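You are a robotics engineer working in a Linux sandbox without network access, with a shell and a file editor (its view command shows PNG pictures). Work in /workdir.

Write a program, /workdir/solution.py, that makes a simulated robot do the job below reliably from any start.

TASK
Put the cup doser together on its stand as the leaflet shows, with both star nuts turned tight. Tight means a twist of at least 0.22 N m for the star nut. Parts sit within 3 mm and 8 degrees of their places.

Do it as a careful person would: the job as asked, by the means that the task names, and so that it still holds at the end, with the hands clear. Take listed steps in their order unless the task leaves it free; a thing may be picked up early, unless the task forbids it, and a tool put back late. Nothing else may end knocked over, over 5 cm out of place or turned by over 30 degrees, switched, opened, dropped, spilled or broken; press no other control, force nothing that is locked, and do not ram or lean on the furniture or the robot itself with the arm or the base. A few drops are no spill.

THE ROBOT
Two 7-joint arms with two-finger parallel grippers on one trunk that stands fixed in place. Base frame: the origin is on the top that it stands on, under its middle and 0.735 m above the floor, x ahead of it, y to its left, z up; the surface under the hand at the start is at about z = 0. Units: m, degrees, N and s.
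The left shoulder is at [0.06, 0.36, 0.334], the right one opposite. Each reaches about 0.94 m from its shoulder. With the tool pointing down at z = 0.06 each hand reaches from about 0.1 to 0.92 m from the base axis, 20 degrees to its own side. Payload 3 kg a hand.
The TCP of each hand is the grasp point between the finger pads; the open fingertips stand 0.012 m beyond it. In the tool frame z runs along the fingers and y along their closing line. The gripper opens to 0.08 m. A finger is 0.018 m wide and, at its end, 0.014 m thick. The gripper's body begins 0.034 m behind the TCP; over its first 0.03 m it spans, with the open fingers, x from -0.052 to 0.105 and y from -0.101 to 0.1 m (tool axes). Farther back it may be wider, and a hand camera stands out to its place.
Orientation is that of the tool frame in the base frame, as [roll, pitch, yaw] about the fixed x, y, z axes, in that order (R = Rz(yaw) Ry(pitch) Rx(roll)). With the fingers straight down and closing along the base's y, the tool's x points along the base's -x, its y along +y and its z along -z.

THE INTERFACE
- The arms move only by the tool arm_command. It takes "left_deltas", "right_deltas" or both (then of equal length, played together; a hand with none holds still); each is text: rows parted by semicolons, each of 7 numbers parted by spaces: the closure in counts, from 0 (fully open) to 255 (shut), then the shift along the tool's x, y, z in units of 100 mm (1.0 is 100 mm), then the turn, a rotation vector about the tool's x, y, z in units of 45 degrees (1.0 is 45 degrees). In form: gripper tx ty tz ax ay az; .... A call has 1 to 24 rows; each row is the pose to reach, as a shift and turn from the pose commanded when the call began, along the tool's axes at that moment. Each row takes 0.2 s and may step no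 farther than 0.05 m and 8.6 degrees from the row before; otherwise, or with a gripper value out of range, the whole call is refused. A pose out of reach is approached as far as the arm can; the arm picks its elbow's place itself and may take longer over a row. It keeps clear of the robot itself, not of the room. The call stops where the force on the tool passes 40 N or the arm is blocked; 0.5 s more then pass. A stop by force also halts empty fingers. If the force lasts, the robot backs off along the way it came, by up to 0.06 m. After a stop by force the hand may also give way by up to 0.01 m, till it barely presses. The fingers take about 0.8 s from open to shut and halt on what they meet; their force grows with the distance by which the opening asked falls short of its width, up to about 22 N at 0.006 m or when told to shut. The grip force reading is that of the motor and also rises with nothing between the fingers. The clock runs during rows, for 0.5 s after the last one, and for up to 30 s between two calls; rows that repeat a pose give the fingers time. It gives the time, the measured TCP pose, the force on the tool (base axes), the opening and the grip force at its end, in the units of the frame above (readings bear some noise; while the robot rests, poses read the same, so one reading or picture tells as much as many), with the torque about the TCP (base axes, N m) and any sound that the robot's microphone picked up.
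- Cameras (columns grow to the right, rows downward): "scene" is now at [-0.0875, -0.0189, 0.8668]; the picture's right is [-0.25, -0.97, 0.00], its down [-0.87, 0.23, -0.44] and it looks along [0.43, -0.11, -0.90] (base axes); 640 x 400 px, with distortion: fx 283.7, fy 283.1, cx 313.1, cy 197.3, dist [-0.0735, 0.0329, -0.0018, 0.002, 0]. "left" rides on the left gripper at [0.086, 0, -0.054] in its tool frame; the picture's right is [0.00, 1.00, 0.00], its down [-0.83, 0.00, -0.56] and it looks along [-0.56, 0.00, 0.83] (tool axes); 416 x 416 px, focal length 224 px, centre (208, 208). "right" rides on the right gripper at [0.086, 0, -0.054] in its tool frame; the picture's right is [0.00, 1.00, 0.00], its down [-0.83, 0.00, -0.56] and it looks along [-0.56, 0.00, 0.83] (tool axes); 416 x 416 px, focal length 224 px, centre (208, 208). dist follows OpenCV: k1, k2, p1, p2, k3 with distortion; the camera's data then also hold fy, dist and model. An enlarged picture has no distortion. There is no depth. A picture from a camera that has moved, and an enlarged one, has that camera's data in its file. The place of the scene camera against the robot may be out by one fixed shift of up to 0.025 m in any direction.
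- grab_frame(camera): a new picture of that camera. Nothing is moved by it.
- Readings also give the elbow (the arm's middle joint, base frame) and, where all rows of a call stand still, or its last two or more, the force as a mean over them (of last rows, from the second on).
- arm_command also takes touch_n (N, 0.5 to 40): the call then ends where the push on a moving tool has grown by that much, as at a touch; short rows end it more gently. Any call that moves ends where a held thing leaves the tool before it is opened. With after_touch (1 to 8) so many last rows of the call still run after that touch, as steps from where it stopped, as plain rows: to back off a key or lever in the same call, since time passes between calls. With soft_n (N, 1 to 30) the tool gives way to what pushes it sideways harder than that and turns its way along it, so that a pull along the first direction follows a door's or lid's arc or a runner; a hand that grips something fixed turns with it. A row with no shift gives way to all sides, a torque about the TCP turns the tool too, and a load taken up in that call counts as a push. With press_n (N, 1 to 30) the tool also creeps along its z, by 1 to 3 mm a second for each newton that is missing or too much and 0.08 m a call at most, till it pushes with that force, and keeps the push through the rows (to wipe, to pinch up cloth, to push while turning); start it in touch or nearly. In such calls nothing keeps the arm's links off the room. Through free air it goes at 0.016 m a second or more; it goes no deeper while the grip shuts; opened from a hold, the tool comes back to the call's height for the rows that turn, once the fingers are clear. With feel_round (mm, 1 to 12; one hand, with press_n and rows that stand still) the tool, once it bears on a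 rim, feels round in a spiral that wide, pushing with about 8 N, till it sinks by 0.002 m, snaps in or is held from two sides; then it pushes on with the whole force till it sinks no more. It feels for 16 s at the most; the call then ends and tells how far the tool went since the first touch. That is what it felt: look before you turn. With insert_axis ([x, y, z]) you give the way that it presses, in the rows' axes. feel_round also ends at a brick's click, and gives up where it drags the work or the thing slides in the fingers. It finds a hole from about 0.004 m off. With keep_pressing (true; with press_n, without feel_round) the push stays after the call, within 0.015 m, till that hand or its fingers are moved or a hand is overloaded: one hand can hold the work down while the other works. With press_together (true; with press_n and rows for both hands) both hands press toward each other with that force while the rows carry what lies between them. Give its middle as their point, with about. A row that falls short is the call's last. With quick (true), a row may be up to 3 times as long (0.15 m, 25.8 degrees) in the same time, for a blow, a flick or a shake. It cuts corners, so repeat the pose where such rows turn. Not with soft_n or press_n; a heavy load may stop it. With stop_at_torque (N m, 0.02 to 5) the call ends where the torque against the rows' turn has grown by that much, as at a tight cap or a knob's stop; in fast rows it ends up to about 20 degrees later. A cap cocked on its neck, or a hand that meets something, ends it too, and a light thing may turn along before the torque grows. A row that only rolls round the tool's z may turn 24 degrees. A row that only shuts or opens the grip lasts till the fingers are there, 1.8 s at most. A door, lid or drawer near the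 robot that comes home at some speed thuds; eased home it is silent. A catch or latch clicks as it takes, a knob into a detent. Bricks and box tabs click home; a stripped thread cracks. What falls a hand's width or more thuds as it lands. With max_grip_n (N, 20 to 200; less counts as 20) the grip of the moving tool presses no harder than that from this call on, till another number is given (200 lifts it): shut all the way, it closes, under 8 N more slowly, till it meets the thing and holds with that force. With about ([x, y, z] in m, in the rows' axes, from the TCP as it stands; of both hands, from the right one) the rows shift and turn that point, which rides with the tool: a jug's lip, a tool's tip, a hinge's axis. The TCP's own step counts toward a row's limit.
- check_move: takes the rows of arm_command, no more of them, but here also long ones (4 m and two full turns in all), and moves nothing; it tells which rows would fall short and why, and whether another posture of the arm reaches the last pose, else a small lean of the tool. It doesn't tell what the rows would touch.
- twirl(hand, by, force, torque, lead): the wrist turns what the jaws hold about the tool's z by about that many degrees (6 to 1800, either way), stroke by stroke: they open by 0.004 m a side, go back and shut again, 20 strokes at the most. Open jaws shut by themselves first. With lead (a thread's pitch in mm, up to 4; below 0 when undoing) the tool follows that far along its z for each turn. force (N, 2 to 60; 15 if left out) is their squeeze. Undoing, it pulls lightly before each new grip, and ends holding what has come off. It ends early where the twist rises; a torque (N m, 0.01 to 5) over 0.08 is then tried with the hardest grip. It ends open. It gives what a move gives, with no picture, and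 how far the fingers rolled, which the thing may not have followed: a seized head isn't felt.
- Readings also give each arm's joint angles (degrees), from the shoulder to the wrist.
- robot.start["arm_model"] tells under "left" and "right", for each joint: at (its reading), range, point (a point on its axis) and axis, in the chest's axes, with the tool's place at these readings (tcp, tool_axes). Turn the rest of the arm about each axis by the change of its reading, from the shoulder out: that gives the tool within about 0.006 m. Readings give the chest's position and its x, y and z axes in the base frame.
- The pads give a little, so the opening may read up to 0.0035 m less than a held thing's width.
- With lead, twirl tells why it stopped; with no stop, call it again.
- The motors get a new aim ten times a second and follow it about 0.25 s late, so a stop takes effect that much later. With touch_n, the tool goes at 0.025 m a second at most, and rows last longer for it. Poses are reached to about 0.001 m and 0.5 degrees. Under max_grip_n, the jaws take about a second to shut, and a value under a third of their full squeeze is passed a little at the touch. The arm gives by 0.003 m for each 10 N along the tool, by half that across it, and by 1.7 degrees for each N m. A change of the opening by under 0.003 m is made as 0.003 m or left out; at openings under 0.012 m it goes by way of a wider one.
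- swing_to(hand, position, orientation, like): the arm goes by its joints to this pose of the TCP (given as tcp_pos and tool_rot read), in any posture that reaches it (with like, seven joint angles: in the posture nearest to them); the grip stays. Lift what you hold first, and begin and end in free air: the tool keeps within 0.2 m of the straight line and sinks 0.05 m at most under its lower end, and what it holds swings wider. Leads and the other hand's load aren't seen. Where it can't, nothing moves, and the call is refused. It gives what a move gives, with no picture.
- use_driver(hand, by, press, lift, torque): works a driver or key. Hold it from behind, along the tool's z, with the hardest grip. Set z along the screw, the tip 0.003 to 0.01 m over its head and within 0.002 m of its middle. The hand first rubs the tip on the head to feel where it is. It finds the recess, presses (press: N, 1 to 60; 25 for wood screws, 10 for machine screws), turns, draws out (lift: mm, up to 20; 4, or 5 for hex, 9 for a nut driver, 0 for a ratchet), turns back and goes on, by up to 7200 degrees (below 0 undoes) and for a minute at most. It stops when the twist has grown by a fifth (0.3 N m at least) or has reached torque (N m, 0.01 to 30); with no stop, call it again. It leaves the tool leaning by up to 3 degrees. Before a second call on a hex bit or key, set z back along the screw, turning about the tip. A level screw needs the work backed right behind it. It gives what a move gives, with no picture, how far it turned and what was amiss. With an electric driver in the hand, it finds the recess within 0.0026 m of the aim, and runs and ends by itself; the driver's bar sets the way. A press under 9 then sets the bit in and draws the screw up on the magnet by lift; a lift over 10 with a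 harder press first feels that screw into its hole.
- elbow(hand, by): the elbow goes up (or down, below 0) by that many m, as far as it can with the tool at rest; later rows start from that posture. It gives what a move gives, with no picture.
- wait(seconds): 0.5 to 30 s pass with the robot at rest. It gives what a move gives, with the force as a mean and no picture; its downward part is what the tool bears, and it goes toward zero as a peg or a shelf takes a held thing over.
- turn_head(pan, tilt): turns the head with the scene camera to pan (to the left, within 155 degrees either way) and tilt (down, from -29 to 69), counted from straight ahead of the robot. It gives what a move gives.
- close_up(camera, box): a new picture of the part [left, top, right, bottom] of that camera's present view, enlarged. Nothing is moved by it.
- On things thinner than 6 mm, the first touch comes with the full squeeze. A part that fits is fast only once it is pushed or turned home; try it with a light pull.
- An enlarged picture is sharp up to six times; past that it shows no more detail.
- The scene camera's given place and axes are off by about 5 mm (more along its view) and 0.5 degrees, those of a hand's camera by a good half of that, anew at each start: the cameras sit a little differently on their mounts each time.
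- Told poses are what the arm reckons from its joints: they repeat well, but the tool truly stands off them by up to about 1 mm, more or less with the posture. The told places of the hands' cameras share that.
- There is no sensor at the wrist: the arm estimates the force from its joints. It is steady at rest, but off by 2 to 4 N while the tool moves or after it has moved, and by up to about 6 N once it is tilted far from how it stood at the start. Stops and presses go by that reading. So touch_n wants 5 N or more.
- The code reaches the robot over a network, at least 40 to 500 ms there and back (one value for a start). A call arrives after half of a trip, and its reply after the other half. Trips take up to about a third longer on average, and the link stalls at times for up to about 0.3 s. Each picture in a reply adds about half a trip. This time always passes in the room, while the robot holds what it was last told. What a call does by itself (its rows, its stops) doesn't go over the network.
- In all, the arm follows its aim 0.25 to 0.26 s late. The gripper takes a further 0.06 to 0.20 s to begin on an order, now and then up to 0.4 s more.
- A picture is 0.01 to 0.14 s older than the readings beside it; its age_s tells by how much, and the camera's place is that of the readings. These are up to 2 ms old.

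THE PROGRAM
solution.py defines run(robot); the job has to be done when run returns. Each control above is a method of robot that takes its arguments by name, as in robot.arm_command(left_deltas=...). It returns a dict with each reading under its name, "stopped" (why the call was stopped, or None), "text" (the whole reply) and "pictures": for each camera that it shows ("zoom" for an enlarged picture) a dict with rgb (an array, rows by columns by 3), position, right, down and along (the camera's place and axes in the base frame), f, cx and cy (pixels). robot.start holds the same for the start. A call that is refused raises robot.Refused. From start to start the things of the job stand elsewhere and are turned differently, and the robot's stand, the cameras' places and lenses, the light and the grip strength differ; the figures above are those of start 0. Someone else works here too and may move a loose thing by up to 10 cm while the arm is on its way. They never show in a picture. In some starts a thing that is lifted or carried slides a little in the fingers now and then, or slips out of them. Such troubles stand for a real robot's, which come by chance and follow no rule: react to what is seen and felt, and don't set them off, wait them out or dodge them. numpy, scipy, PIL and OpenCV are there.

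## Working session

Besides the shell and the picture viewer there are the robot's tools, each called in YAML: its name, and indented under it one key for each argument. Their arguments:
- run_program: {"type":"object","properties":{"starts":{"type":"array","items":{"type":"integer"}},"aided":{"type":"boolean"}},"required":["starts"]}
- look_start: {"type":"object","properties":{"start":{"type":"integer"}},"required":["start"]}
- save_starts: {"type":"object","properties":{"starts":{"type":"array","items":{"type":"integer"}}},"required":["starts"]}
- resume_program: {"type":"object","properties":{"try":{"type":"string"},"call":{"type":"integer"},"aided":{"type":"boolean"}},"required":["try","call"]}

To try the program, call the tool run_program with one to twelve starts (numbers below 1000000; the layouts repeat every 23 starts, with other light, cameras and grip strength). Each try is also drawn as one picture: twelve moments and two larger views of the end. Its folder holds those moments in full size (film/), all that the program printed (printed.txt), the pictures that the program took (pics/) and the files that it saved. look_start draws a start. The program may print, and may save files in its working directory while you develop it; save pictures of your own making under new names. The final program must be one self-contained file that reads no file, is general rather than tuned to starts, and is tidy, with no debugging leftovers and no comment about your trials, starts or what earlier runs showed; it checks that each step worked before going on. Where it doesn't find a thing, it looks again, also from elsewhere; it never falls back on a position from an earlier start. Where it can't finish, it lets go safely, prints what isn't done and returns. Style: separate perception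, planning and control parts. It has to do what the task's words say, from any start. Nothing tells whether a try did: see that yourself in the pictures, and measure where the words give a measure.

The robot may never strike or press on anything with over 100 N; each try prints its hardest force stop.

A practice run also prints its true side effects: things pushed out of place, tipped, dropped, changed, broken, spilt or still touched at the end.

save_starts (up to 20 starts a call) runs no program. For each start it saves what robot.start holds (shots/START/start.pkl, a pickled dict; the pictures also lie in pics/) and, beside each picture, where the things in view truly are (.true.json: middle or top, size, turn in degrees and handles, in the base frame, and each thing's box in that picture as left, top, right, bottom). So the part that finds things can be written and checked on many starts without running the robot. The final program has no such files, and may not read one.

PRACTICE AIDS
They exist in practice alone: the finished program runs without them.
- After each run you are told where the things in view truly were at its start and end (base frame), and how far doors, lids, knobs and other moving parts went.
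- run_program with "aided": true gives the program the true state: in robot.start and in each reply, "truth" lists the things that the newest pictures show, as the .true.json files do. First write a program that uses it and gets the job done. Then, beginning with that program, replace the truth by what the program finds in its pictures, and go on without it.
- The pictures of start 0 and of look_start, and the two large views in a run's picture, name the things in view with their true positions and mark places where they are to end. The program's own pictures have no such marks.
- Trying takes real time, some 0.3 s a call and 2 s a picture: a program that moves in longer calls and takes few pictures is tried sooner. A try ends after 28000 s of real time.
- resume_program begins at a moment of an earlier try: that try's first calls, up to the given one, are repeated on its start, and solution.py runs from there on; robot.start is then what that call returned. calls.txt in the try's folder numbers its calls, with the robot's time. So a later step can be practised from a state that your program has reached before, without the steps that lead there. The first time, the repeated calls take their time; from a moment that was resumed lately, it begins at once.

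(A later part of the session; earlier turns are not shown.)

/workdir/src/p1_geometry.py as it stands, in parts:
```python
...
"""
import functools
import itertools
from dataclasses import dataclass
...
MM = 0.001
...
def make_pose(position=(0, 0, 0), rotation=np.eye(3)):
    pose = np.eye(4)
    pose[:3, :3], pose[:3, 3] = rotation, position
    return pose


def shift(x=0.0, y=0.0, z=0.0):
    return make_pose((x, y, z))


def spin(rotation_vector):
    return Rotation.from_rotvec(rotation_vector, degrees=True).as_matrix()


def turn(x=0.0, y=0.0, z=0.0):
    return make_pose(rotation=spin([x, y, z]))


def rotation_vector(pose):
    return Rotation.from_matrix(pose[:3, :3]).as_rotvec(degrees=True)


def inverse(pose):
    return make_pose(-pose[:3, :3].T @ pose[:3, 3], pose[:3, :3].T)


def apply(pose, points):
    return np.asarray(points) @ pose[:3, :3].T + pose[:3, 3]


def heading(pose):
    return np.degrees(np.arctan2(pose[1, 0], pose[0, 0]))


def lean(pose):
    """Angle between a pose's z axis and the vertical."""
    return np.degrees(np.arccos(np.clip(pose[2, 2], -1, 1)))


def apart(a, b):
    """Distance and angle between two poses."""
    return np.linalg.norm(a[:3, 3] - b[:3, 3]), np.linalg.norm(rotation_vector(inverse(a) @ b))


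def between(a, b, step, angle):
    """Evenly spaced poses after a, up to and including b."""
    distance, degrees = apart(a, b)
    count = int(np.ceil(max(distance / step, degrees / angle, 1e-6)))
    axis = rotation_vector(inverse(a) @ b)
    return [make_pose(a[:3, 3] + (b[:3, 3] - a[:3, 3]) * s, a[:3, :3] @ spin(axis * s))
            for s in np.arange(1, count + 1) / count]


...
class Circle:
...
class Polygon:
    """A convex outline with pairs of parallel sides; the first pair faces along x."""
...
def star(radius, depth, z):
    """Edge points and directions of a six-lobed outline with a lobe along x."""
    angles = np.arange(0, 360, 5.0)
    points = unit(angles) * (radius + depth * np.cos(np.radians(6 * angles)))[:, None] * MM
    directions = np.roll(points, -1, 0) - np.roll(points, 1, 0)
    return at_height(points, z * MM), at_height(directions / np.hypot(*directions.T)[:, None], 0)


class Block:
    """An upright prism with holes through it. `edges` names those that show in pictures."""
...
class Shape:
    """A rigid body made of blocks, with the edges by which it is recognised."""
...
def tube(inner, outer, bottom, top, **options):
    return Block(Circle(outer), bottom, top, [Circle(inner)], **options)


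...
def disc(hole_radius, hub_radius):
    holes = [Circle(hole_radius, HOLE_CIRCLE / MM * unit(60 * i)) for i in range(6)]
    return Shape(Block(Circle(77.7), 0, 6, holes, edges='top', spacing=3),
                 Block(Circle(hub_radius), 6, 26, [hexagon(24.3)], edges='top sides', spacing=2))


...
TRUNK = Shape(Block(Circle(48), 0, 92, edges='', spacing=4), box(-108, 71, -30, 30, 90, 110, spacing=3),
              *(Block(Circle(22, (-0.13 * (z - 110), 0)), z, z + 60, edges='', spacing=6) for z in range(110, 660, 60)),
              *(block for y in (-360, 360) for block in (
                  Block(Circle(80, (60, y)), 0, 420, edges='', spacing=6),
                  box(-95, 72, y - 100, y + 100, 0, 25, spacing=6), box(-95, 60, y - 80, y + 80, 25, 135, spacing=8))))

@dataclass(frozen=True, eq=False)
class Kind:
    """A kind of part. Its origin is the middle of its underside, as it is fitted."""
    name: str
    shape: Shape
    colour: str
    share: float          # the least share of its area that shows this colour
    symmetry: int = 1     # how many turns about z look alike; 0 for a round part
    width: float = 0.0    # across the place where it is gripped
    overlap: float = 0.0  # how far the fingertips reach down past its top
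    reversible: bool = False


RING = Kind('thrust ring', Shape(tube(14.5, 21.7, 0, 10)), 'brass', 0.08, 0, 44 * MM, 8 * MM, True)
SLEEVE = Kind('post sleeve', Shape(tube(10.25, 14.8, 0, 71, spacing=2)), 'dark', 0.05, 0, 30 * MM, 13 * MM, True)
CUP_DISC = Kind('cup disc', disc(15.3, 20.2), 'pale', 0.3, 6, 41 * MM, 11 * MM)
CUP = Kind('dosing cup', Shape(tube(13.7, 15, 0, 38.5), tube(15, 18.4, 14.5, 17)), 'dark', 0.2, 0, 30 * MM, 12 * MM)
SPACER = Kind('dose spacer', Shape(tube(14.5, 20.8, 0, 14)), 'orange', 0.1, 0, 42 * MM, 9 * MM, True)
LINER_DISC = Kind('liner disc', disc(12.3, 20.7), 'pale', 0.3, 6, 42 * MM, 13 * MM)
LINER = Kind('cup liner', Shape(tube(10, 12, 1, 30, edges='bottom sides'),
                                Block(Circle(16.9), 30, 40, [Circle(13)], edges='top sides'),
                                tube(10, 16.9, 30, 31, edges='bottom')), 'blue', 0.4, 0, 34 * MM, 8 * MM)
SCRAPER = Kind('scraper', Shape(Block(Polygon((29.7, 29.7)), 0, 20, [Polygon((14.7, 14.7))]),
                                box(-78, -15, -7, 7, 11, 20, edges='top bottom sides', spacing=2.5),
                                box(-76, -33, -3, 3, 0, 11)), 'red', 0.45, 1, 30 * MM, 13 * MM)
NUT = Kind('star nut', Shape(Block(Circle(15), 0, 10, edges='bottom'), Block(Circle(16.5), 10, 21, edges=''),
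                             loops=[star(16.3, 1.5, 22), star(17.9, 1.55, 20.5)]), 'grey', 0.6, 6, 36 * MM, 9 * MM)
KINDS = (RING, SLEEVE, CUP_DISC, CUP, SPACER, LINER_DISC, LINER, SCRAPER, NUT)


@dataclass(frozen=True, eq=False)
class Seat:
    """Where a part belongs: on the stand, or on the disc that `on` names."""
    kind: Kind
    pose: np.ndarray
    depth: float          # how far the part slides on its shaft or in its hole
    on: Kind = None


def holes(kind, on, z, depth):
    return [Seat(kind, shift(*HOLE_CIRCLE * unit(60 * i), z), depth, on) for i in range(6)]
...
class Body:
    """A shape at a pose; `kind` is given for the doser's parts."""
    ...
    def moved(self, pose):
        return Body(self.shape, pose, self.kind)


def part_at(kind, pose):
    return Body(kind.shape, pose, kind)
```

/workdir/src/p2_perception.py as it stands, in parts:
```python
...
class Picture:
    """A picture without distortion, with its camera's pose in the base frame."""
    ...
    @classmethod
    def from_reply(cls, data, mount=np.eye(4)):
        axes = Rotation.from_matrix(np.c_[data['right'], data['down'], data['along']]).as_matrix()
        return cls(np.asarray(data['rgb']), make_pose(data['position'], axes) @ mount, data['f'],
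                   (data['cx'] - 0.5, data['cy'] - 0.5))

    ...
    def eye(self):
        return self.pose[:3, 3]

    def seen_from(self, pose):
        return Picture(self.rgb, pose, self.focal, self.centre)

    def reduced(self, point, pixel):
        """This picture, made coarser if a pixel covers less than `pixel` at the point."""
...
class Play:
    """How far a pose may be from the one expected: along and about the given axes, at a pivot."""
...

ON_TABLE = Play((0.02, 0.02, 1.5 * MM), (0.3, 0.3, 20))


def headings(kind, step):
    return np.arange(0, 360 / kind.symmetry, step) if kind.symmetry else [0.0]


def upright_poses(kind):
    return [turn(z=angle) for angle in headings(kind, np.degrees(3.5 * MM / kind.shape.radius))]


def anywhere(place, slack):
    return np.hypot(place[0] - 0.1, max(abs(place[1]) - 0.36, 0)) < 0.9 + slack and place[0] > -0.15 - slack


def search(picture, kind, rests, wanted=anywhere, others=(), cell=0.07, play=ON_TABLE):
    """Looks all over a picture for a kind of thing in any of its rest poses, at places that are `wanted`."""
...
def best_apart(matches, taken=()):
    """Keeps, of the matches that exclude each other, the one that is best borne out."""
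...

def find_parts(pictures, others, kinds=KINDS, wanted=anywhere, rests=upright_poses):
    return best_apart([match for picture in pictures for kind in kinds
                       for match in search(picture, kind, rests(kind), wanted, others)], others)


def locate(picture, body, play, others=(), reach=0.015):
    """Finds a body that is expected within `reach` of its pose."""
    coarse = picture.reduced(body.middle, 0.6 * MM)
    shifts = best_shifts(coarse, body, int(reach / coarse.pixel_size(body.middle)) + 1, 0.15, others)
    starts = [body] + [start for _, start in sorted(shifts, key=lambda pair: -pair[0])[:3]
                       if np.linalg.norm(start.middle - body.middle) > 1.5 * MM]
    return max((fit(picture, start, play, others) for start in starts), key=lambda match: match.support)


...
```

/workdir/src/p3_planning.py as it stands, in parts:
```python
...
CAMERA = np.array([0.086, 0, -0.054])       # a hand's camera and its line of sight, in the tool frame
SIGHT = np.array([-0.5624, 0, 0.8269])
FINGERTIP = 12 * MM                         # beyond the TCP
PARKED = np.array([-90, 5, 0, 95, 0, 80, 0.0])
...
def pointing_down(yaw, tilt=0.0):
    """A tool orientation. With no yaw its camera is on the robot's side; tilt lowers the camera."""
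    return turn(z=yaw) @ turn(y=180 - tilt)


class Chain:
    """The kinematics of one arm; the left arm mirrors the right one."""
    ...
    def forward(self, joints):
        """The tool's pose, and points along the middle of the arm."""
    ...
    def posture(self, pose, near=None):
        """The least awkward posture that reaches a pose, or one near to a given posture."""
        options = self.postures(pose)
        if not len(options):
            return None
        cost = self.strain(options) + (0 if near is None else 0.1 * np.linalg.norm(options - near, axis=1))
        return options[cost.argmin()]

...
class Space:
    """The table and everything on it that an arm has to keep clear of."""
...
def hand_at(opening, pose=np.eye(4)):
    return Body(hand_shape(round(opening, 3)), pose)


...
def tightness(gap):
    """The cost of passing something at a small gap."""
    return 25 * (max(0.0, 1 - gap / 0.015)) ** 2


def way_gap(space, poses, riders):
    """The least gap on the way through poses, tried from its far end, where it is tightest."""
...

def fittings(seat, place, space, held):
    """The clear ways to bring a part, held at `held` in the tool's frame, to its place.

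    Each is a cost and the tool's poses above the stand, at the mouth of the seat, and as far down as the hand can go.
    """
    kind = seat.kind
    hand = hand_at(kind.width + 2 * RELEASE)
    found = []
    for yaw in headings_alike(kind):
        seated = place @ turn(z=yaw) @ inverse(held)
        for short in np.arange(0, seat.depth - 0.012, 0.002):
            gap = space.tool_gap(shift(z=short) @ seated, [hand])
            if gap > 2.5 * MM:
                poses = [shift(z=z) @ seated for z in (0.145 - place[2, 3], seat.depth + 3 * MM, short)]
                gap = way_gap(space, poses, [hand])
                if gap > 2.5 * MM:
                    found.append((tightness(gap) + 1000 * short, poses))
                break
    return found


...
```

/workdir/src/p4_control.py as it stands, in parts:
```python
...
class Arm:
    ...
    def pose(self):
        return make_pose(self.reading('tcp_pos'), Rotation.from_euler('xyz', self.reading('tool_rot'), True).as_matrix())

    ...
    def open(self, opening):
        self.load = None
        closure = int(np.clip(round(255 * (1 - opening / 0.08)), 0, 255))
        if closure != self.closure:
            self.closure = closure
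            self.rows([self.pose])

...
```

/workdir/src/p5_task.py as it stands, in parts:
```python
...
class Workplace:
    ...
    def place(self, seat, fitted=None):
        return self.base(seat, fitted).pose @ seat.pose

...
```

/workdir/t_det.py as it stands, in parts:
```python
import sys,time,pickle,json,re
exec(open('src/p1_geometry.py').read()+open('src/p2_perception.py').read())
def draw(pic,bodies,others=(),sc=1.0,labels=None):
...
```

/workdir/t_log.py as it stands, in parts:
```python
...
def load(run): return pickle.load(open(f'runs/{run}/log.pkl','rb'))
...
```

```bash
cd /workdir && cat > t_rel.py <<'EOF'
import sys,pickle
exec(open('src/p1_geometry.py').read()+open('src/p3_planning.py').read())
np.set_printoptions(precision=2,suppress=True,linewidth=200)
L=pickle.load(open(f'runs/{sys.argv[1]}/log.pkl','rb'))
def P(r,s): return make_pose(r[s+'_tcp_pos'],Rotation.from_euler('xyz',r[s+'_tool_rot'],True).as_matrix())
prev=None
pics={p['call']:p for p in L['pics']}
D={'left':[],'right':[]}
for i,(c,a,r) in enumerate(L['calls'][:300]):
    if c=='close_up' and a['camera']!='scene' and i>50:
        s=a['camera']; D[s].append((P(prev,s),pics[i+1]['pose'],prev[s+'_joint angles']))
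    if 'left_tcp_pos' in r: prev=r
for s,d in D.items():
    A=np.vstack([t[:3,:3] for t,p,q in d]); b=np.concatenate([p[:3,3]-t[:3,3] for t,p,q in d])
    c=np.linalg.lstsq(A,b,rcond=None)[0]; print(s,c*1000)
    for t,p,q in d:
        print(t[:3,3],int(heading(t)),'e base',(p[:3,3]-apply(t,c))*1000,'e tool',(apply(inverse(t),p[:3,3])-c)*1000, np.round(q))
EOF
python3 t_rel.py 014_start8; ls runs/014_start8/pics | head -5; cat runs/014_start8/pics/$(ls runs/014_start8/pics | grep json | sed -n 20p); cat start0/pics/000_right.json
```

```text
left [ 87.53  -0.86 -56.5 ]
[0.49 0.42 0.12] 147 e base [ 0.15 -0.23  0.14] e tool [-0.26 -0.11 -0.14] [-35.   7.  26. 150.  -7.  24. -36.]
[0.49 0.42 0.06] 144 e base [ 0.21 -0.   -0.06] e tool [-0.17  0.12  0.06] [-34.  17.  22. 148. -22.  17. -27.]
[ 0.44 -0.06  0.18] -120 e base [0.1  0.22 0.1 ] e tool [-0.24  0.03 -0.1 ] [ 17.  17.  32. 122. -13.  44. 117.]
[ 0.44 -0.06  0.07] -120 e base [0.2  0.07 0.04] e tool [-0.16 -0.14 -0.04] [ 28.  30.  18. 123. -18.  30. 120.]
[ 0.44 -0.06  0.18] -119 e base [ 0.2  -0.05 -0.11] e tool [-0.06 -0.2   0.11] [ 47.  14.   1. 124.   0.  42. 108.]
[ 0.22 -0.11  0.12] 66 e base [0.01 0.21 0.09] e tool [ 0.2  -0.08 -0.1 ] [ 38.  16.  32. 138. -17.  29. -30.]
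[ 0.22 -0.11  0.06] 63 e base [ 0.33 -0.2  -0.06] e tool [-0.04  0.38  0.06] [ 43.  25.  26. 136. -26.  24. -26.]
[ 0.39 -0.04  0.18] -59 e base [ 0.15  0.07 -0.21] e tool [ 0.01 -0.17  0.21] [  -1.   12.   50.  133.  -14.   40. -180.]
[ 0.39 -0.03  0.07] -60 e base [ 0.04 -0.02  0.19] e tool [ 0.04 -0.03 -0.19] [  10.   28.   36.  132.  -34.   28. -166.]
[ 0.39 -0.03  0.18] -60 e base [ 0.16 -0.09 -0.05] e tool [ 0.15 -0.1   0.05] [  -5.   11.   54.  135.  -13.   39. -181.]
[0.37 0.41 0.11] 123 e base [ 0.26 -0.08  0.14] e tool [-0.21  0.17 -0.14] [-21. -11.  15. 172.   9.  18. -72.]
[0.37 0.41 0.06] 124 e base [ 0.31 -0.13 -0.21] e tool [-0.27  0.18  0.21] [-24.   4.  13. 170.  -8.   6. -59.]
[ 0.34 -0.06  0.18] 0 e base [ 0.19  0.27 -0.01] e tool [ 0.19 -0.27  0.01] [   8.   10.   48.  135.  -12.   39. -114.]
[ 0.34 -0.06  0.07] 0 e base [ 0.37  0.28 -0.06] e tool [ 0.37 -0.27  0.06] [ 18.  26.  34. 134. -34.  28. -99.]
[ 0.34 -0.06  0.18] 0 e base [ 0.28 -0.04 -0.16] e tool [0.28 0.04 0.16] [   6.    9.   50.  136.  -12.   38. -114.]
[ 0.13 -0.03  0.11] -51 e base [ 0.3  -0.17  0.09] e tool [ 0.32 -0.13 -0.09] [   7.    2.   72.  158.   -7.   21. -147.]
[ 0.13 -0.03  0.06] -50 e base [ 0.3   0.1  -0.21] e tool [ 0.12 -0.29  0.21] [  28.   17.   43.  154.  -42.   18. -120.]
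[ 0.34 -0.12  0.18] 59 e base [ 0.13 -0.35  0.05] e tool [-0.24  0.29 -0.04] [ 21.  17.  39. 125. -16.  42. -50.]
[ 0.34 -0.12  0.07] 59 e base [ 0.42 -0.07  0.34] e tool [ 0.15  0.4  -0.34] [ 28.  30.  29. 125. -29.  32. -42.]
[ 0.34 -0.12  0.18] 59 e base [ 0.06 -0.26 -0.06] e tool [-0.19  0.18  0.06] [ 21.  17.  39. 125. -16.  43. -51.]
right [ 88.67   0.54 -56.2 ]
[ 0.24 -0.61  0.23] 150 e base [1.42 0.67 0.17] e tool [-0.78  1.29 -0.46] [-54. -23.   3. 156.  -7.  65. -18.]
[ 0.66 -0.38  0.14] -133 e base [ 0.34  0.44 -0.2 ] e tool [-0.55  0.06  0.2 ] [-24.  25.  24. 116. -15.  41. -38.]
[ 0.66 -0.38  0.09] -131 e base [0.52 0.16 0.4 ] e tool [-0.46 -0.29 -0.4 ] [-23.  31.  21. 117. -18.  36. -38.]
[ 0.39 -0.2   0.22] -105 e base [ 0.7  -0.03 -0.39] e tool [-0.15 -0.68  0.39] [ -5. -24.  33. 159.  20.  43. -64.]
[ 0.39 -0.2   0.18] -105 e base [0.51 0.09 0.05] e tool [-0.22 -0.47 -0.05] [ -6. -18.  35. 162.  18.  33. -62.]
[ 0.39 -0.2   0.22] -105 e base [ 0.46  0.18 -0.34] e tool [-0.29 -0.39  0.35] [ -4. -25.  32. 160.  20.  42. -64.]
[ 0.2  -0.01  0.11] -26 e base [ 1.22 -1.04  0.1 ] e tool [ 1.56  0.38 -0.09] [ 18.  -3.  52. 161.   5.  20. -88.]
[ 0.2  -0.01  0.03] -31 e base [ 0.6  -1.26 -0.1 ] e tool [1.16 0.77 0.09] [ 33.  19.  24. 155. -47.  10. -47.]
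[ 0.39 -0.09  0.16] -90 e base [ 0.64 -0.5  -0.3 ] e tool [ 0.49 -0.64  0.3 ] [ -7.  -3.  47. 151.   4.  30. -54.]
[ 0.39 -0.09  0.11] -90 e base [0.44 0.   0.1 ] e tool [-0.01 -0.44 -0.1 ] [ -5.   9.  42. 152. -16.  22. -39.]
[ 0.39 -0.09  0.16] -90 e base [ 0.4   0.   -0.09] e tool [-0.   -0.4   0.09] [ -7.  -4.  47. 152.   6.  31. -55.]
[0.43 0.19 0.11] -85 e base [ 0.73 -0.53 -0.  ] e tool [ 0.59 -0.68  0.01] [ 27.  41.  33. 101. -29.  47. -21.]
[0.43 0.19 0.05] -85 e base [ 0.54 -0.27  0.16] e tool [ 0.32 -0.51 -0.16] [ 29.  48.  29.  99. -32.  42. -20.]
[ 0.39 -0.09  0.17] -120 e base [0.49 0.11 0.1 ] e tool [-0.34 -0.37 -0.1 ] [  8.  -5.  32. 151.   4.  33. -24.]
[ 0.39 -0.09  0.12] -120 e base [0.43 0.09 0.3 ] e tool [-0.29 -0.33 -0.3 ] [  7.   5.  31. 152.  -6.  24. -16.]
[ 0.39 -0.09  0.17] -120 e base [ 0.65  0.09 -0.  ] e tool [-0.41 -0.52  0.  ] [  7.  -5.  33. 151.   4.  33. -24.]
[0.29 0.35 0.11] -69 e base [ 0.74 -0.78 -0.35] e tool [ 0.98 -0.42  0.35] [ 42.  61.  46.  73. -45.  64. -18.]
[0.29 0.35 0.06] -62 e base [ 0.33 -0.55  0.25] e tool [ 0.64 -0.04 -0.26] [ 43.  66.  44.  72. -46.  60. -25.]
[ 0.39 -0.15  0.18] -120 e base [ 0.34  0.33 -0.29] e tool [-0.45 -0.13  0.29] [-16. -16.  51. 155.  22.  37. -43.]
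[ 0.39 -0.15  0.07] -120 e base [0.79 0.05 0.  ] e tool [-0.44 -0.66 -0.  ] [-18.  14.  44. 155. -34.  18.  -2.]
[ 0.39 -0.15  0.19] -120 e base [ 0.71 -0.21 -0.35] e tool [-0.19 -0.72  0.35] [-20. -20.  57. 155.  26.  39. -45.]
[0.11 0.07 0.11] 8 e base [ 1.54 -1.31  0.16] e tool [ 1.34  1.51 -0.16] [ 19.  12.  60. 150. -25.  26. -86.]
[0.11 0.07 0.06] 10 e base [ 1.27 -1.07 -0.04] e tool [1.05 1.29 0.04] [ 33.  23.  43. 147. -44.  22. -76.]
[ 0.44 -0.12  0.18] 179 e base [ 1.12  0.21 -0.05] e tool [-1.12  0.22  0.04] [  0.  -3.  32. 146.   2.  36.  31.]
[ 0.44 -0.12  0.07] 179 e base [ 1.23  0.51 -0.24] e tool [-1.23  0.52  0.22] [  2.  17.  27. 146. -20.  21.  47.]
[ 0.44 -0.12  0.18] 179 e base [1.22 0.49 0.01] e tool [-1.22  0.5  -0.01] [ -2.  -3.  35. 147.   4.  36.  31.]
[ 0.33 -0.52  0.11] 47 e base [ 1.4  -1.04 -0.24] e tool [0.19 1.73 0.24] [ 81.  65. -90. 165.  82.  66.  50.]
[ 0.32 -0.52  0.04] 44 e base [ 1.82 -0.95  0.01] e tool [ 0.64  1.96 -0.01] [ 71.  64. -72. 161.  98.  60.  47.]
[ 0.39 -0.09  0.16] -90 e base [ 0.29 -0.5   0.1 ] e tool [ 0.49 -0.3  -0.1 ] [139.  17. -96. 150.  30.  35. -72.]
[ 0.39 -0.09  0.11] -90 e base [ 0.29 -0.08  0.15] e tool [ 0.08 -0.29 -0.15] [112.  17. -66. 150.  35.  28. -75.]
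[ 0.39 -0.09  0.16] -90 e base [ 0.64 -0.08  0.05] e tool [ 0.07 -0.64 -0.05] [141.  15. -98. 150.  25.  34. -68.]
[ 0.39 -0.39  0.11] -146 e base [0.95 0.25 0.21] e tool [-0.93 -0.32 -0.21] [ 113.   16. -108.  166.   39.   25.  -66.]
[ 0.39 -0.39  0.05] -146 e base [0.97 0.71 0.1 ] e tool [-1.2   0.05 -0.1 ] [ 45.  14. -37. 162.  53.  11. -77.]
[ 0.39 -0.09  0.17] -90 e base [ 0.35 -0.18  0.11] e tool [ 0.18 -0.35 -0.11] [ 80.  -5. -42. 151.  -6.  33. -46.]
[ 0.39 -0.09  0.12] -89 e base [ 0.35 -0.09  0.31] e tool [ 0.09 -0.35 -0.31] [ 80.   6. -39. 151.   9.  25. -57.]
[ 0.39 -0.09  0.17] -89 e base [ 0.35 -0.4  -0.14] e tool [ 0.4  -0.35  0.14] [ 82.  -5. -43. 151.  -6.  33. -47.]
000_left.json
000_left.png
000_right.json
000_right.png
000_scene.json
{"position": [0.5994, -0.4375, 0.2004], "right": [-0.7199, 0.6941, -0.0001], "down": [0.5735, 0.595, 0.5631], "along": [0.3909, 0.4053, -0.8264], "f": 224.4, "cx": 208.0, "cy": 208.0, "age_s": 0.028}{"position": [0.4358, -0.2311, 0.4482], "right": [0.0008, 1.0, -0.0001], "down": [0.8269, -0.0006, 0.5624], "along": [0.5624, -0.0005, -0.8269], "f": 224.4, "cx": 208.0, "cy": 208.0, "age_s": 0.095}
```

```bash
cd /workdir
ls shots | head -30; python3 - <<'EOF'
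import pickle,glob,numpy as np
exec(open('/workdir/src/p1_geometry.py').read())
np.set_printoptions(precision=2,suppress=True,linewidth=200)
for f in sorted(glob.glob('/workdir/shots/*/start.pkl')):
    r=pickle.load(open(f,'rb')); o=[]
    for s in ('left','right'):
        T=make_pose(r[s+'_tcp_pos'],Rotation.from_euler('xyz',r[s+'_tool_rot'],True).as_matrix()); d=r['pictures'][s]
        o+=[apply(inverse(T),d['position'])*1000,T[:3,:3].T@d['along'],d['f']]
    print(f.split('/')[-2],*o)
EOF
```

```text
0
1
10
11
2
3
4
5
6
7
8
9
0 [ 86.6    0.25 -54.  ] [-0.56 -0.    0.83] 224.4 [ 87.    0.  -55.5] [-0.56 -0.    0.83] 224.4
1 [ 86.5    0.16 -54.3 ] [-0.56 -0.    0.83] 224.4 [ 86.5   0.4 -54.6] [-0.56 -0.    0.83] 224.4
10 [ 86.31  -0.25 -54.05] [-0.56  0.    0.83] 224.4 [ 86.8   -1.3  -55.65] [-0.56 -0.    0.83] 224.4
11 [ 85.9   -0.25 -54.  ] [-0.56 -0.    0.83] 224.4 [ 85.2   0.  -55.4] [-0.56 -0.    0.83] 224.4
2 [ 86.01   0.36 -54.25] [-0.56 -0.    0.83] 224.4 [ 85.4    0.55 -55.8 ] [-0.56 -0.    0.83] 224.4
3 [ 86.3   -0.15 -54.35] [-0.56  0.    0.83] 224.4 [ 86.2   1.1 -55.2] [-0.56 -0.    0.83] 224.4
4 [ 86.29   0.   -54.35] [-0.56 -0.    0.83] 224.4 [ 85.     0.06 -55.25] [-0.56  0.    0.83] 224.4
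5 [ 85.8   0.3 -54.1] [-0.56 -0.    0.83] 224.4 [ 85.3    0.45 -55.6 ] [-0.56 -0.    0.83] 224.4
6 [ 85.8   0.2 -54.4] [-0.56 -0.    0.83] 224.4 [ 85.2   0.5 -55.6] [-0.56 -0.    0.83] 224.4
7 [ 86.2   0.3 -54.1] [-0.56 -0.    0.83] 224.4 [ 85.    0.2 -55.5] [-0.56 -0.    0.83] 224.4
8 [ 85.8   -0.15 -54.3 ] [-0.56 -0.    0.83] 224.4 [ 84.8  -0.1 -55.6] [-0.56 -0.    0.83] 224.4
9 [ 86.51  -0.2  -54.45] [-0.56  0.    0.83] 224.4 [ 87.3   -0.05 -55.7 ] [-0.56  0.    0.83] 224.4
```

```bash
cd /workdir && python3 - <<'EOF'
import re
def sub(path,old,new,count=1):
    s=open(path).read(); assert s.count(old)>=1,(path,old[:60]); open(path,'w').write(s.replace(old,new) if count==0 else s.replace(old,new,count))
p1,p2,p3,p4,p5=[f'src/{n}.py' for n in ('p1_geometry','p2_perception','p3_planning','p4_control','p5_task')]
sub(p1,'import functools\n','import copy\nimport functools\n')
sub(p1,'''def between(a, b, step, angle):
    """Evenly spaced poses after a, up to and including b."""
    distance, degrees = apart(a, b)
    count = int(np.ceil(max(distance / step, degrees / angle, 1e-6)))
    axis = rotation_vector(inverse(a) @ b)
    return [make_pose(a[:3, 3] + (b[:3, 3] - a[:3, 3]) * s, a[:3, :3] @ spin(axis * s))
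            for s in np.arange(1, count + 1) / count]
''','''def close(a, b, distance, angle):
    return all(np.less(apart(a, b), (distance, angle)))


def blend(a, b, share):
    return make_pose(a[:3, 3] + (b[:3, 3] - a[:3, 3]) * share, a[:3, :3] @ spin(rotation_vector(inverse(a) @ b) * share))


def between(a, b, step, angle):
    """Evenly spaced poses after a, up to and including b."""
    count = int(np.ceil(max(*np.divide(apart(a, b), (step, angle)), 1e-6)))
    return [blend(a, b, share) for share in np.arange(1, count + 1) / count]


def at_level(pose, z):
    return shift(z=z - pose[2, 3]) @ pose
''')
sub(p1,"'grey', 0.6, 6, 36 * MM, 9 * MM)","'grey', 0.6, 6, 36 * MM, 7 * MM)")
sub(p2,'''    def from_reply(cls, data, mount=np.eye(4)):
        axes = Rotation.from_matrix(np.c_[data['right'], data['down'], data['along']]).as_matrix()
        return cls(np.asarray(data['rgb']), make_pose(data['position'], axes) @ mount, data['f'],
''','''    def from_reply(cls, data):
        axes = Rotation.from_matrix(np.c_[data['right'], data['down'], data['along']]).as_matrix()
        return cls(np.asarray(data['rgb']), make_pose(data['position'], axes), data['f'],
''')
sub(p2,'''        return Picture(self.rgb, pose, self.focal, self.centre)

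    def reduced''','''        picture = copy.copy(self)
        picture.pose = pose
        return picture

    def reduced''')
EOF
cat > src/p4_control.py <<'EOF'


# --------------------------------------------------------------------------------------
# Control
# --------------------------------------------------------------------------------------

class Setback(Exception):
    """A step did not work; the job draws back, looks again and takes another run at it."""


class Slip(Setback):
    """A part has left the fingers."""


class Link:
    """The robot, with its latest readings."""

    def __init__(self, robot):
        self.robot, self.readings = robot, robot.start

    def call(self, control, **arguments):
        try:
            reply = getattr(self.robot, control)(**arguments)
        except self.robot.Refused as refusal:
            raise Setback(f'{control} was refused: {refusal}') from refusal
        if 'left_tcp_pos' in reply:
            self.readings = reply
        return reply

    def close_up(self, camera, box):
        reply = self.call('close_up', camera=camera, box=[int(side) for side in box])
        return Picture.from_reply(reply['pictures']['zoom'])


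def closure_for(opening):
    return int(np.clip(round(255 * (1 - opening / 0.08)), 0, 255))


class Arm:
    VIEW, FOCAL = 416, 224
    ROWS = 22

    def __init__(self, link, side):
        self.link, self.side, self.chain = link, side, Chain(side)
        self.closure = closure_for(self.width)
        self.commanded = self.pose      # rows count from this pose
        self.mount = None               # how the camera truly sits, once that has been measured
        self.load = None                # the part between the fingers, in the tool frame

    def reading(self, name):
        return self.link.readings[f'{self.side}_{name}']

    @property
    def pose(self):
        return make_pose(self.reading('tcp_pos'), Rotation.from_euler('xyz', self.reading('tool_rot'), True).as_matrix())

    @property
    def joints(self):
        return np.array(self.reading('joint angles'))

    @property
    def width(self):
        return self.reading('width')

    @property
    def parked(self):
        return apart(self.pose, self.chain.forward(PARKED)[0])[0] < 0.03

    @property
    def riders(self):
        return [hand_at(self.width)] + ([self.load] if self.load else [])

    @property
    def carried(self):
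        return self.load.moved(self.pose @ self.load.pose)

    @property
    def fingers(self):
        """What of the hand can hide things from its own camera."""
        return Body(Shape(*hand_at(self.width).shape.blocks[:7]), self.pose)

    def act(self, control, **arguments):
        """A control that finds its own way, after which the tool is commanded to where it stands."""
        reply = self.link.call(control, hand=self.side, **arguments)
        self.commanded = self.pose
        return reply

    def rows(self, poses, **options):
        """Plays poses, one to a row. Tells whether the tool got to the last without being stopped."""
        start = inverse(self.commanded)
        steps = [np.r_[(start @ pose)[:3, 3] / 0.1, rotation_vector(start @ pose) / 45] for pose in poses]
        text = ';'.join(f'{self.closure} ' + ' '.join(f'{number:.5f}' for number in step) for step in steps)
        reply = self.link.call('arm_command', **{f'{self.side}_deltas': text}, **options)
        arrived = not reply['stopped'] and close(self.pose, poses[-1], 6 * MM, 2.5)
        self.commanded = blend(poses[-1], self.pose, 0.3) if arrived else self.pose
        self.check_load()
        return arrived

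    def follow(self, way, **options):
        parts = [way[first:first + self.ROWS] for first in range(0, len(way), self.ROWS)]
        return all(self.rows(part + part[-1:], **options) for part in parts)

    def move(self, *poses, step=0.02, **options):
        """Goes along straight lines through the poses. Tells whether it got there."""
        return self.follow([pose for a, b in zip([self.commanded, *poses], poses) for pose in between(a, b, step, 7)],
                           **options)

    def go(self, *poses, step=0.02, **options):
        if not self.move(*poses, step=step, **options):
            raise Setback(f'the {self.side} hand was stopped on its way')

    def settle(self, pose):
        """Goes to a nearby pose as exactly as the arm can."""
        for _ in range(3):
            if not close(self.pose, pose, 0.35 * MM, 0.4):
                self.go(pose, step=0.01)

    def feel_way_in(self, axis):
        """Presses the load on a rim and feels round until it sinks."""
        self.rows([self.commanded] * 3, press_n=8, feel_round=3, insert_axis=(axis @ self.pose[:3, :3]).tolist())
        self.commanded = self.pose

    def swing(self, stops):
        """Takes the tool along the path of a swing by the joints through the stops."""
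        way = [pose for start, end in zip([self.joints, *stops], stops) for pose in self.chain.swing(start, end, 0.04, 7.5)]
        if not self.follow(way):
            raise Setback(f'the {self.side} arm was stopped on its way')
        if np.linalg.norm(self.chain.forward(self.joints)[1][0] - self.chain.forward(stops[-1])[1][0]) > 0.12:
            self.straighten(stops[-1])

    def straighten(self, posture):
        """Brings the elbow back to where a posture has it, with the tool in its place."""
        self.act('swing_to', position=self.reading('tcp_pos'), orientation=self.reading('tool_rot'), like=posture.tolist())
        self.check_load()

    def open(self, opening):
        self.load = None
        if self.closure != closure_for(opening):
            self.closure = closure_for(opening)
            self.rows([self.commanded])

    def shut(self):
        self.closure = 255
        self.rows([self.commanded])

    def check_load(self):
        if self.load and self.width < self.load.kind.width - 0.009:
            name, self.load = self.load.kind.name, None
            raise Slip(f'the {name} slipped out of the fingers')

    def look(self, points=None):
        """A picture from the hand's camera, enlarged to the given points."""
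        box = [0, 0, self.VIEW, self.VIEW]
        if points is not None:
            offsets = apply(inverse(self.pose), points) - CAMERA
            pixels = (self.VIEW / 2 + self.FOCAL * offsets @ np.c_[(0, 1, 0), np.cross(SIGHT, (0, 1, 0))]
                      / np.maximum(offsets @ SIGHT, 0.01)[:, None])
            half = np.clip(np.ptp(pixels, axis=0).max() / 2 + 14, 45, self.VIEW / 2)
            middle = np.clip((pixels.min(0) + pixels.max(0)) / 2, half, self.VIEW - half)
            corner = np.round(middle - half)
            box = [*corner, *np.minimum(corner + int(2 * half), self.VIEW)]
        picture = self.link.close_up(self.side, box)
        # The camera is placed by the tool's reading, so that what it sees is in the frame in which the arm moves.
        pose = make_pose(apply(self.pose, CAMERA), picture.pose[:3, :3])
        return picture.seen_from(pose if self.mount is None else pose @ self.mount)

    def twirl(self, degrees, lead, torque):
        self.load = None
        reply = self.act('twirl', by=degrees, lead=lead, torque=torque)
        self.closure = closure_for(self.width)
        return reply


class Head:
    PAN, TILT = 0, 65
    TILES = [(u, v, u + 213, v + 133) for v in (75, 170) for u in (30, 152, 274, 396)]

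    def __init__(self, link):
        self.link = link
        link.call('turn_head', pan=self.PAN, tilt=self.TILT)

    def overview(self):
        return self.link.close_up('scene', (0, 0, 640, 400))

    def tiles(self):
        return [self.link.close_up('scene', box) for box in self.TILES]
EOF
```

```text
(no output)
```

```bash
cd /workdir && cat > ed.py <<'EOF'
def sub(path,old,new,count=1):
    s=open(path).read(); assert s.count(old)>=1,(path,old[:70]); open(path,'w').write(s.replace(old,new) if count==0 else s.replace(old,new,count))
def between(path,start,end,new):
    s=open(path).read(); a=s.index(start); b=s.index(end,a) if end else len(s); open(path,'w').write(s[:a]+new+s[b:])
p1,p2,p3,p4,p5=[f'/workdir/src/{n}.py' for n in ('p1_geometry','p2_perception','p3_planning','p4_control','p5_task')]
dev='/workdir/src/dev_tail.py'
EOF
python3 - <<'EOF'
from ed import *
between(p1,'@dataclass(frozen=True, eq=False)\nclass Kind','@dataclass(frozen=True, eq=False)\nclass Seat','''@dataclass(frozen=True, eq=False)
class Kind:
    """A kind of part. Its origin is the middle of its underside, as it is fitted."""
    name: str
    shape: Shape
    colour: str
    share: float          # the least share of its area that shows this colour
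    symmetry: int = 1     # how many turns about z look alike; 0 for a round part
    width: float = 0.0    # across the place where it is gripped
    overlap: float = 0.0  # how far the fingertips reach down past its top
    tumbles: tuple = ()   # the tilts, other than upright, at which it comes to rest


RING = Kind('thrust ring', Shape(tube(14.5, 21.7, 0, 10)), 'brass', 0.08, 0, 44 * MM, 8 * MM)
SLEEVE = Kind('post sleeve', Shape(tube(10.25, 14.8, 0, 71, spacing=2)), 'dark', 0.05, 0, 30 * MM, 13 * MM, (90,))
CUP_DISC = Kind('cup disc', disc(15.3, 20.2), 'pale', 0.3, 6, 41 * MM, 11 * MM)
CUP = Kind('dosing cup', Shape(tube(13.7, 15, 0, 38.5), tube(15, 18.4, 14.5, 17)),
           'dark', 0.15, 0, 30 * MM, 12 * MM, (99, 180))
SPACER = Kind('dose spacer', Shape(tube(14.5, 20.8, 0, 14)), 'orange', 0.1, 0, 42 * MM, 9 * MM)
LINER_DISC = Kind('liner disc', disc(12.3, 20.7), 'pale', 0.3, 6, 42 * MM, 13 * MM)
LINER = Kind('cup liner', Shape(tube(10, 12, 1, 30, edges='bottom sides'), tube(10, 11, 0, 1, edges=''),
                                tube(13, 16.9, 30, 40, edges='top sides'), tube(10, 16.9, 30, 31, edges='bottom')),
             'blue', 0.4, 0, 34 * MM, 8 * MM, (80, 180))
SCRAPER = Kind('scraper', Shape(Block(Polygon((29.7, 29.7)), 0, 20, [Polygon((14.7, 14.7))]),
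                                box(-78, -15, -7, 7, 11, 20, edges='top bottom sides', spacing=2.5),
                                box(-76, -33, -3, 3, 0, 11)), 'red', 0.45, 1, 30 * MM, 13 * MM)
NUT = Kind('star nut', Shape(Block(Circle(15), 0, 10, edges='bottom'), Block(Circle(16.5), 10, 21, edges=''),
                             loops=[star(16.3, 1.5, 22), star(17.9, 1.55, 20.5)]),
           'grey', 0.6, 6, 36 * MM, 7 * MM, (90, 180))
KINDS = (RING, SLEEVE, CUP_DISC, CUP, SPACER, LINER_DISC, LINER, SCRAPER, NUT)


''')
sub(p1,'''def part_at(kind, pose):
    return Body(kind.shape, pose, kind)''','''def part_at(kind, pose):
    return Body(kind.shape, pose, kind)


def grounded(kind, pose):
    """A part's pose, raised or lowered until it touches the table."""
    return shift(z=-apply(pose, kind.shape.surface)[:, 2].min()) @ pose


def at_rest(part):
    """A part, put straight in the nearest of the ways in which it can rest on the table."""
    kind = part.kind
    tilt = min((0, *kind.tumbles), key=lambda tilt: abs(tilt - lean(part.pose)))
    yaw = heading(part.pose @ turn(y=-tilt)) if kind.symmetry or tilt % 180 else 0
    pose = grounded(kind, turn(z=yaw) @ turn(y=tilt))
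    return part.moved(shift(*(part.middle - apply(pose, kind.shape.middle))[:2]) @ pose)''')

between(p2,'ON_TABLE = Play','def anywhere','''ON_TABLE = Play((0.02, 0.02, 1.5 * MM), (0.3, 0.3, 20))
UNDER_HAND = Play((0.02, 0.02, 0.5 * MM), (0.2, 0.2, 20))


def rest_poses(kind, tilt):
    """The poses at the origin in which a part with that tilt looks different."""
    repeats = 1 if tilt % 180 else kind.symmetry
    yaws = np.arange(0, 360 / repeats, np.degrees(3.5 * MM / kind.shape.radius)) if repeats else [0]
    return [grounded(kind, turn(z=yaw) @ turn(y=tilt)) for yaw in yaws]


''')
between(p2,'def find_parts','def locate','''def find_parts(pictures, others, kinds, tumbled=False):
    return best_apart([match for picture in pictures for kind in kinds for tilt in (kind.tumbles if tumbled else [0])
                       for match in search(picture, kind, rest_poses(kind, tilt), others=others)], others)


''')

between(p3,'@dataclass\nclass Grip','def fittings','''@dataclass
class Grip:
    """A way to take a part: the poses above it, just over it and around it."""
    poses: list
    width: float
    opening: float
    cost: float


def grips(part, space, tilts=(0,)):
    """The clear ways to take a part from above."""
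    kind, tipped = part.kind, lean(part.pose)
    lying, inverted = 45 < tipped < 135, tipped >= 135
    yaws = (0, 180) if lying or kind is SCRAPER else range(0, 360, 30 if kind is NUT else 15)
    width = 2 * kind.shape.blocks[0].outline.radius if inverted else kind.width
    facing = turn(z=heading(part.pose @ turn(y=-tipped)))
    found = []
    for yaw, tilt in itertools.product(yaws, tilts):
        for play, overlap, cost in ((7 * MM, kind.overlap, 0), (4 * MM, kind.overlap, 4), (4 * MM, 5.5 * MM, 8)):
            centre = apply(part.pose, (0, 0, overlap / 2 if inverted else kind.shape.height - overlap / 2))
            tool = shift(*centre) @ facing @ pointing_down(yaw, tilt) @ shift(z=overlap / 2 - FINGERTIP)
            hand = hand_at(width + 2 * play)
            rise = max(0, 2 * MM - apply(tool, hand.surface)[:, 2].min())
            tool = shift(z=rise) @ tool
            near = tool @ shift(z=-overlap - 0.012 - 0.0003 * abs(tilt) - lying * width / 3)
            above = near @ shift(z=-max(0.05, 0.115 - near[2, 3]))
            gap = way_gap(space, [above, near, tool], [hand]) if rise < 3 * MM else 0
            if gap > 3 * MM and hand.shape.distance(apply(inverse(tool), part.surface), 1) > 2 * MM:
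                left_over = lean(standing(part.moved(inverse(tool) @ part.pose))) if tipped > 45 else 0
                found.append(Grip([above, near, tool], width, width + 2 * play,
                                  cost + tightness(gap) + 0.1 * abs(tilt) + left_over))
                break
    return found


def standing(load):
    """The pose, as near to upright as the hand allows, in which its load can be stood on the table."""
    hand = hand_at(load.kind.width + 0.014)
    needed = np.degrees(np.arctan2(load.pose[0, 2], -load.pose[2, 2]))
    for left_over in range(0, 181, 3):
        pose = grounded(load.kind, turn(y=np.sign(needed) * left_over) @ pointing_down(0, -needed) @ load.pose)
        if abs(needed) - left_over < 56 and apply(pose @ inverse(load.pose), hand.surface)[:, 2].min() > 1.5 * MM:
            break
    return shift(*-pose[:2, 3]) @ pose


''')
sub(p4,'''        self.load = None                # the part between the fingers, in the tool frame
''','''        self.load = None                # the part between the fingers, in the tool frame
        self.shut_width = 0.0
''')
sub(p4,'''        self.closure = 255
        self.rows([self.commanded])
''','''        self.closure = 255
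        self.rows([self.commanded])
        self.shut_width = self.width
''')
sub(p4,'self.width < self.load.kind.width - 0.009','self.width < self.shut_width - 0.009')
EOF
cat > t_std.py <<'EOF'
exec(open('src/p1_geometry.py').read()+open('src/p2_perception.py').read()+open('src/p3_planning.py').read())
np.set_printoptions(precision=3,suppress=True,linewidth=200)
sp=Space([Body(TRUNK,np.eye(4))])
for k in KINDS:
    for t in (0,*k.tumbles):
        part=at_rest(part_at(k,shift(0.4,0.1,0.02)@turn(z=30)@turn(y=t)))
        G=grips(part,sp,(0,-15,15,-30,28,-45))
        out=[]
        for g in G:
            yaw=round(heading(g.poses[-1]@turn(y=180)))
            held=inverse(g.poses[-1])@part.pose; s=standing(part.moved(held)); tool=s@inverse(held)
            sg=lambda T: round(np.degrees(np.arcsin(-T[2,0])))
            out.append((sg(g.poses[-1]),sg(tool),round(lean(s)),round(g.cost)))
        print(k.name,t,part.pose[:3,3],sorted(set(out),key=lambda o:o[3])[:7])
EOF
python3 t_std.py
```

```text
thrust ring 0 [0.4 0.1 0. ] [(0, 0, 0, 0), (-15, -15, 0, 2), (15, 15, 0, 2), (28, 28, 0, 11), (-30, -30, 0, 11)]
post sleeve 0 [0.4 0.1 0. ] [(0, 0, 0, 0), (-15, -15, 0, 2), (15, 15, 0, 2), (-30, -30, 0, 3), (28, 28, 0, 3), (-45, -45, 0, 4)]/workdir/t_std.py:12: RuntimeWarning: invalid value encountered in arcsin
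  sg=lambda T: round(np.degrees(np.arcsin(-T[2,0])))
Traceback (most recent call last):
  File "/workdir/t_std.py", line 13, in <module>
    out.append((sg(g.poses[-1]),sg(tool),round(lean(s)),round(g.cost)))
                                ~~^^^^^^
  File "/workdir/t_std.py", line 12, in <lambda>
    sg=lambda T: round(np.degrees(np.arcsin(-T[2,0])))
                 ~~~~~^^^^^^^^^^^^^^^^^^^^^^^^^^^^^^^^
ValueError: cannot convert float NaN to integer
```

```bash
cd /workdir && python3 - <<'EOF'
from ed import *
between(p3,'def standing','def fittings','''def standing(load):
    """The pose, as near to upright as the hand allows, in which its load can be stood on the table."""
    hand = hand_at(load.kind.width + 0.014)
    needed = np.degrees(np.arctan2(-load.pose[0, 2], -load.pose[2, 2]))
    for tilt in np.linspace(np.clip(needed, -56, 56), 0, 20):
        pose = grounded(load.kind, pointing_down(0, tilt) @ load.pose)
        if apply(pose @ inverse(load.pose), hand.surface)[:, 2].min() > 1.5 * MM:
            break
    return shift(*-pose[:2, 3]) @ pose


''')
EOF
python3 t_std.py
```

```text
thrust ring 0 [0.4 0.1 0. ] [(0, 0, 0, 0), (-15, -15, 0, 2), (15, 15, 0, 2), (28, 28, 0, 11), (-30, -30, 0, 11)]
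post sleeve 0 [0.4 0.1 0. ] [(0, 0, 0, 0), (-15, -15, 0, 2), (15, 15, 0, 2), (-30, -30, 0, 3), (28, 28, 0, 3), (-45, -45, 0, 4)]
post sleeve 90 [0.4   0.1   0.015] [(-45, 45, 0, 4), (-30, 56, 4, 7), (28, -56, 6, 9), (-15, 56, 19, 20), (15, -56, 19, 20), (0, -56, 34, 34), (0, 56, 34, 34)]
cup disc 0 [0.4 0.1 0. ] [(0, 0, 0, 0), (-15, -15, 0, 2), (15, 15, 0, 2), (-30, -30, 0, 3), (28, 28, 0, 3), (-45, -45, 0, 4)]
dosing cup 0 [0.4 0.1 0. ] [(0, 0, 0, 0), (-15, -15, 0, 2), (15, 15, 0, 2), (-30, -30, 0, 3), (28, 28, 0, 3), (-45, -45, 0, 4)]
dosing cup 99 [0.4   0.1   0.021] [(28, -56, 15, 18), (-45, 40, 14, 19), (15, -56, 28, 29), (-30, 41, 28, 31), (0, -56, 43, 43), (-15, 41, 43, 44), (-15, -56, 58, 59)]
dosing cup 180 [0.4   0.1   0.038] [(28, -56, 96, 99), (-45, 32, 103, 107), (15, -56, 109, 110), (-30, 35, 115, 118), (0, -56, 124, 124), (-15, 38, 127, 128)]
dose spacer 0 [0.4 0.1 0. ] [(0, 0, 0, 0), (-15, -15, 0, 2), (15, 15, 0, 2), (-30, -30, 0, 3), (28, 28, 0, 3), (-45, -45, 0, 4)]
liner disc 0 [0.4 0.1 0. ] [(0, 0, 0, 0), (-15, -15, 0, 2), (15, 15, 0, 2), (-30, -30, 0, 3), (28, 28, 0, 3), (-45, -45, 0, 4), (-45, -45, 0, 8)]
cup liner 0 [0.4 0.1 0. ] [(0, 0, 0, 0), (-15, -15, 0, 2), (15, 15, 0, 2), (-30, -30, 0, 3), (28, 28, 0, 3), (-45, -45, 0, 4)]
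cup liner 80 [0.4   0.1   0.012] [(28, -52, 0, 3), (-45, 35, 0, 4), (15, -56, 9, 10), (-30, 42, 8, 11), (-15, 44, 21, 22), (0, -56, 24, 24), (0, 41, 39, 39)]
cup liner 180 [0.4  0.1  0.04] [(28, -56, 96, 99), (-45, 35, 100, 104), (15, -56, 109, 110), (-30, 38, 112, 115), (0, -56, 124, 124), (-15, 41, 124, 125)]
scraper 0 [0.4 0.1 0. ] [(0, 0, 0, 0), (-15, -15, 0, 2), (15, 15, 0, 2), (-30, -30, 0, 3), (28, 28, 0, 3), (-45, -45, 0, 4)]
star nut 0 [0.4 0.1 0. ] [(0, 0, 0, 0), (-15, -15, 0, 2), (15, 15, 0, 2), (-30, -30, 0, 3), (28, 28, 0, 3), (-45, -45, 0, 4)]
star nut 90 [0.4   0.1   0.016] [(28, -56, 6, 9), (-45, 36, 9, 14), (15, -56, 19, 20), (-30, 35, 25, 28), (0, -56, 34, 34), (-15, 35, 40, 41), (-15, -56, 49, 50)]
star nut 180 [0.4   0.1   0.021] [(28, -56, 96, 99), (-45, 35, 100, 104), (15, -56, 109, 110), (-30, 35, 115, 118), (0, -56, 124, 124), (-15, 35, 130, 131)]
```

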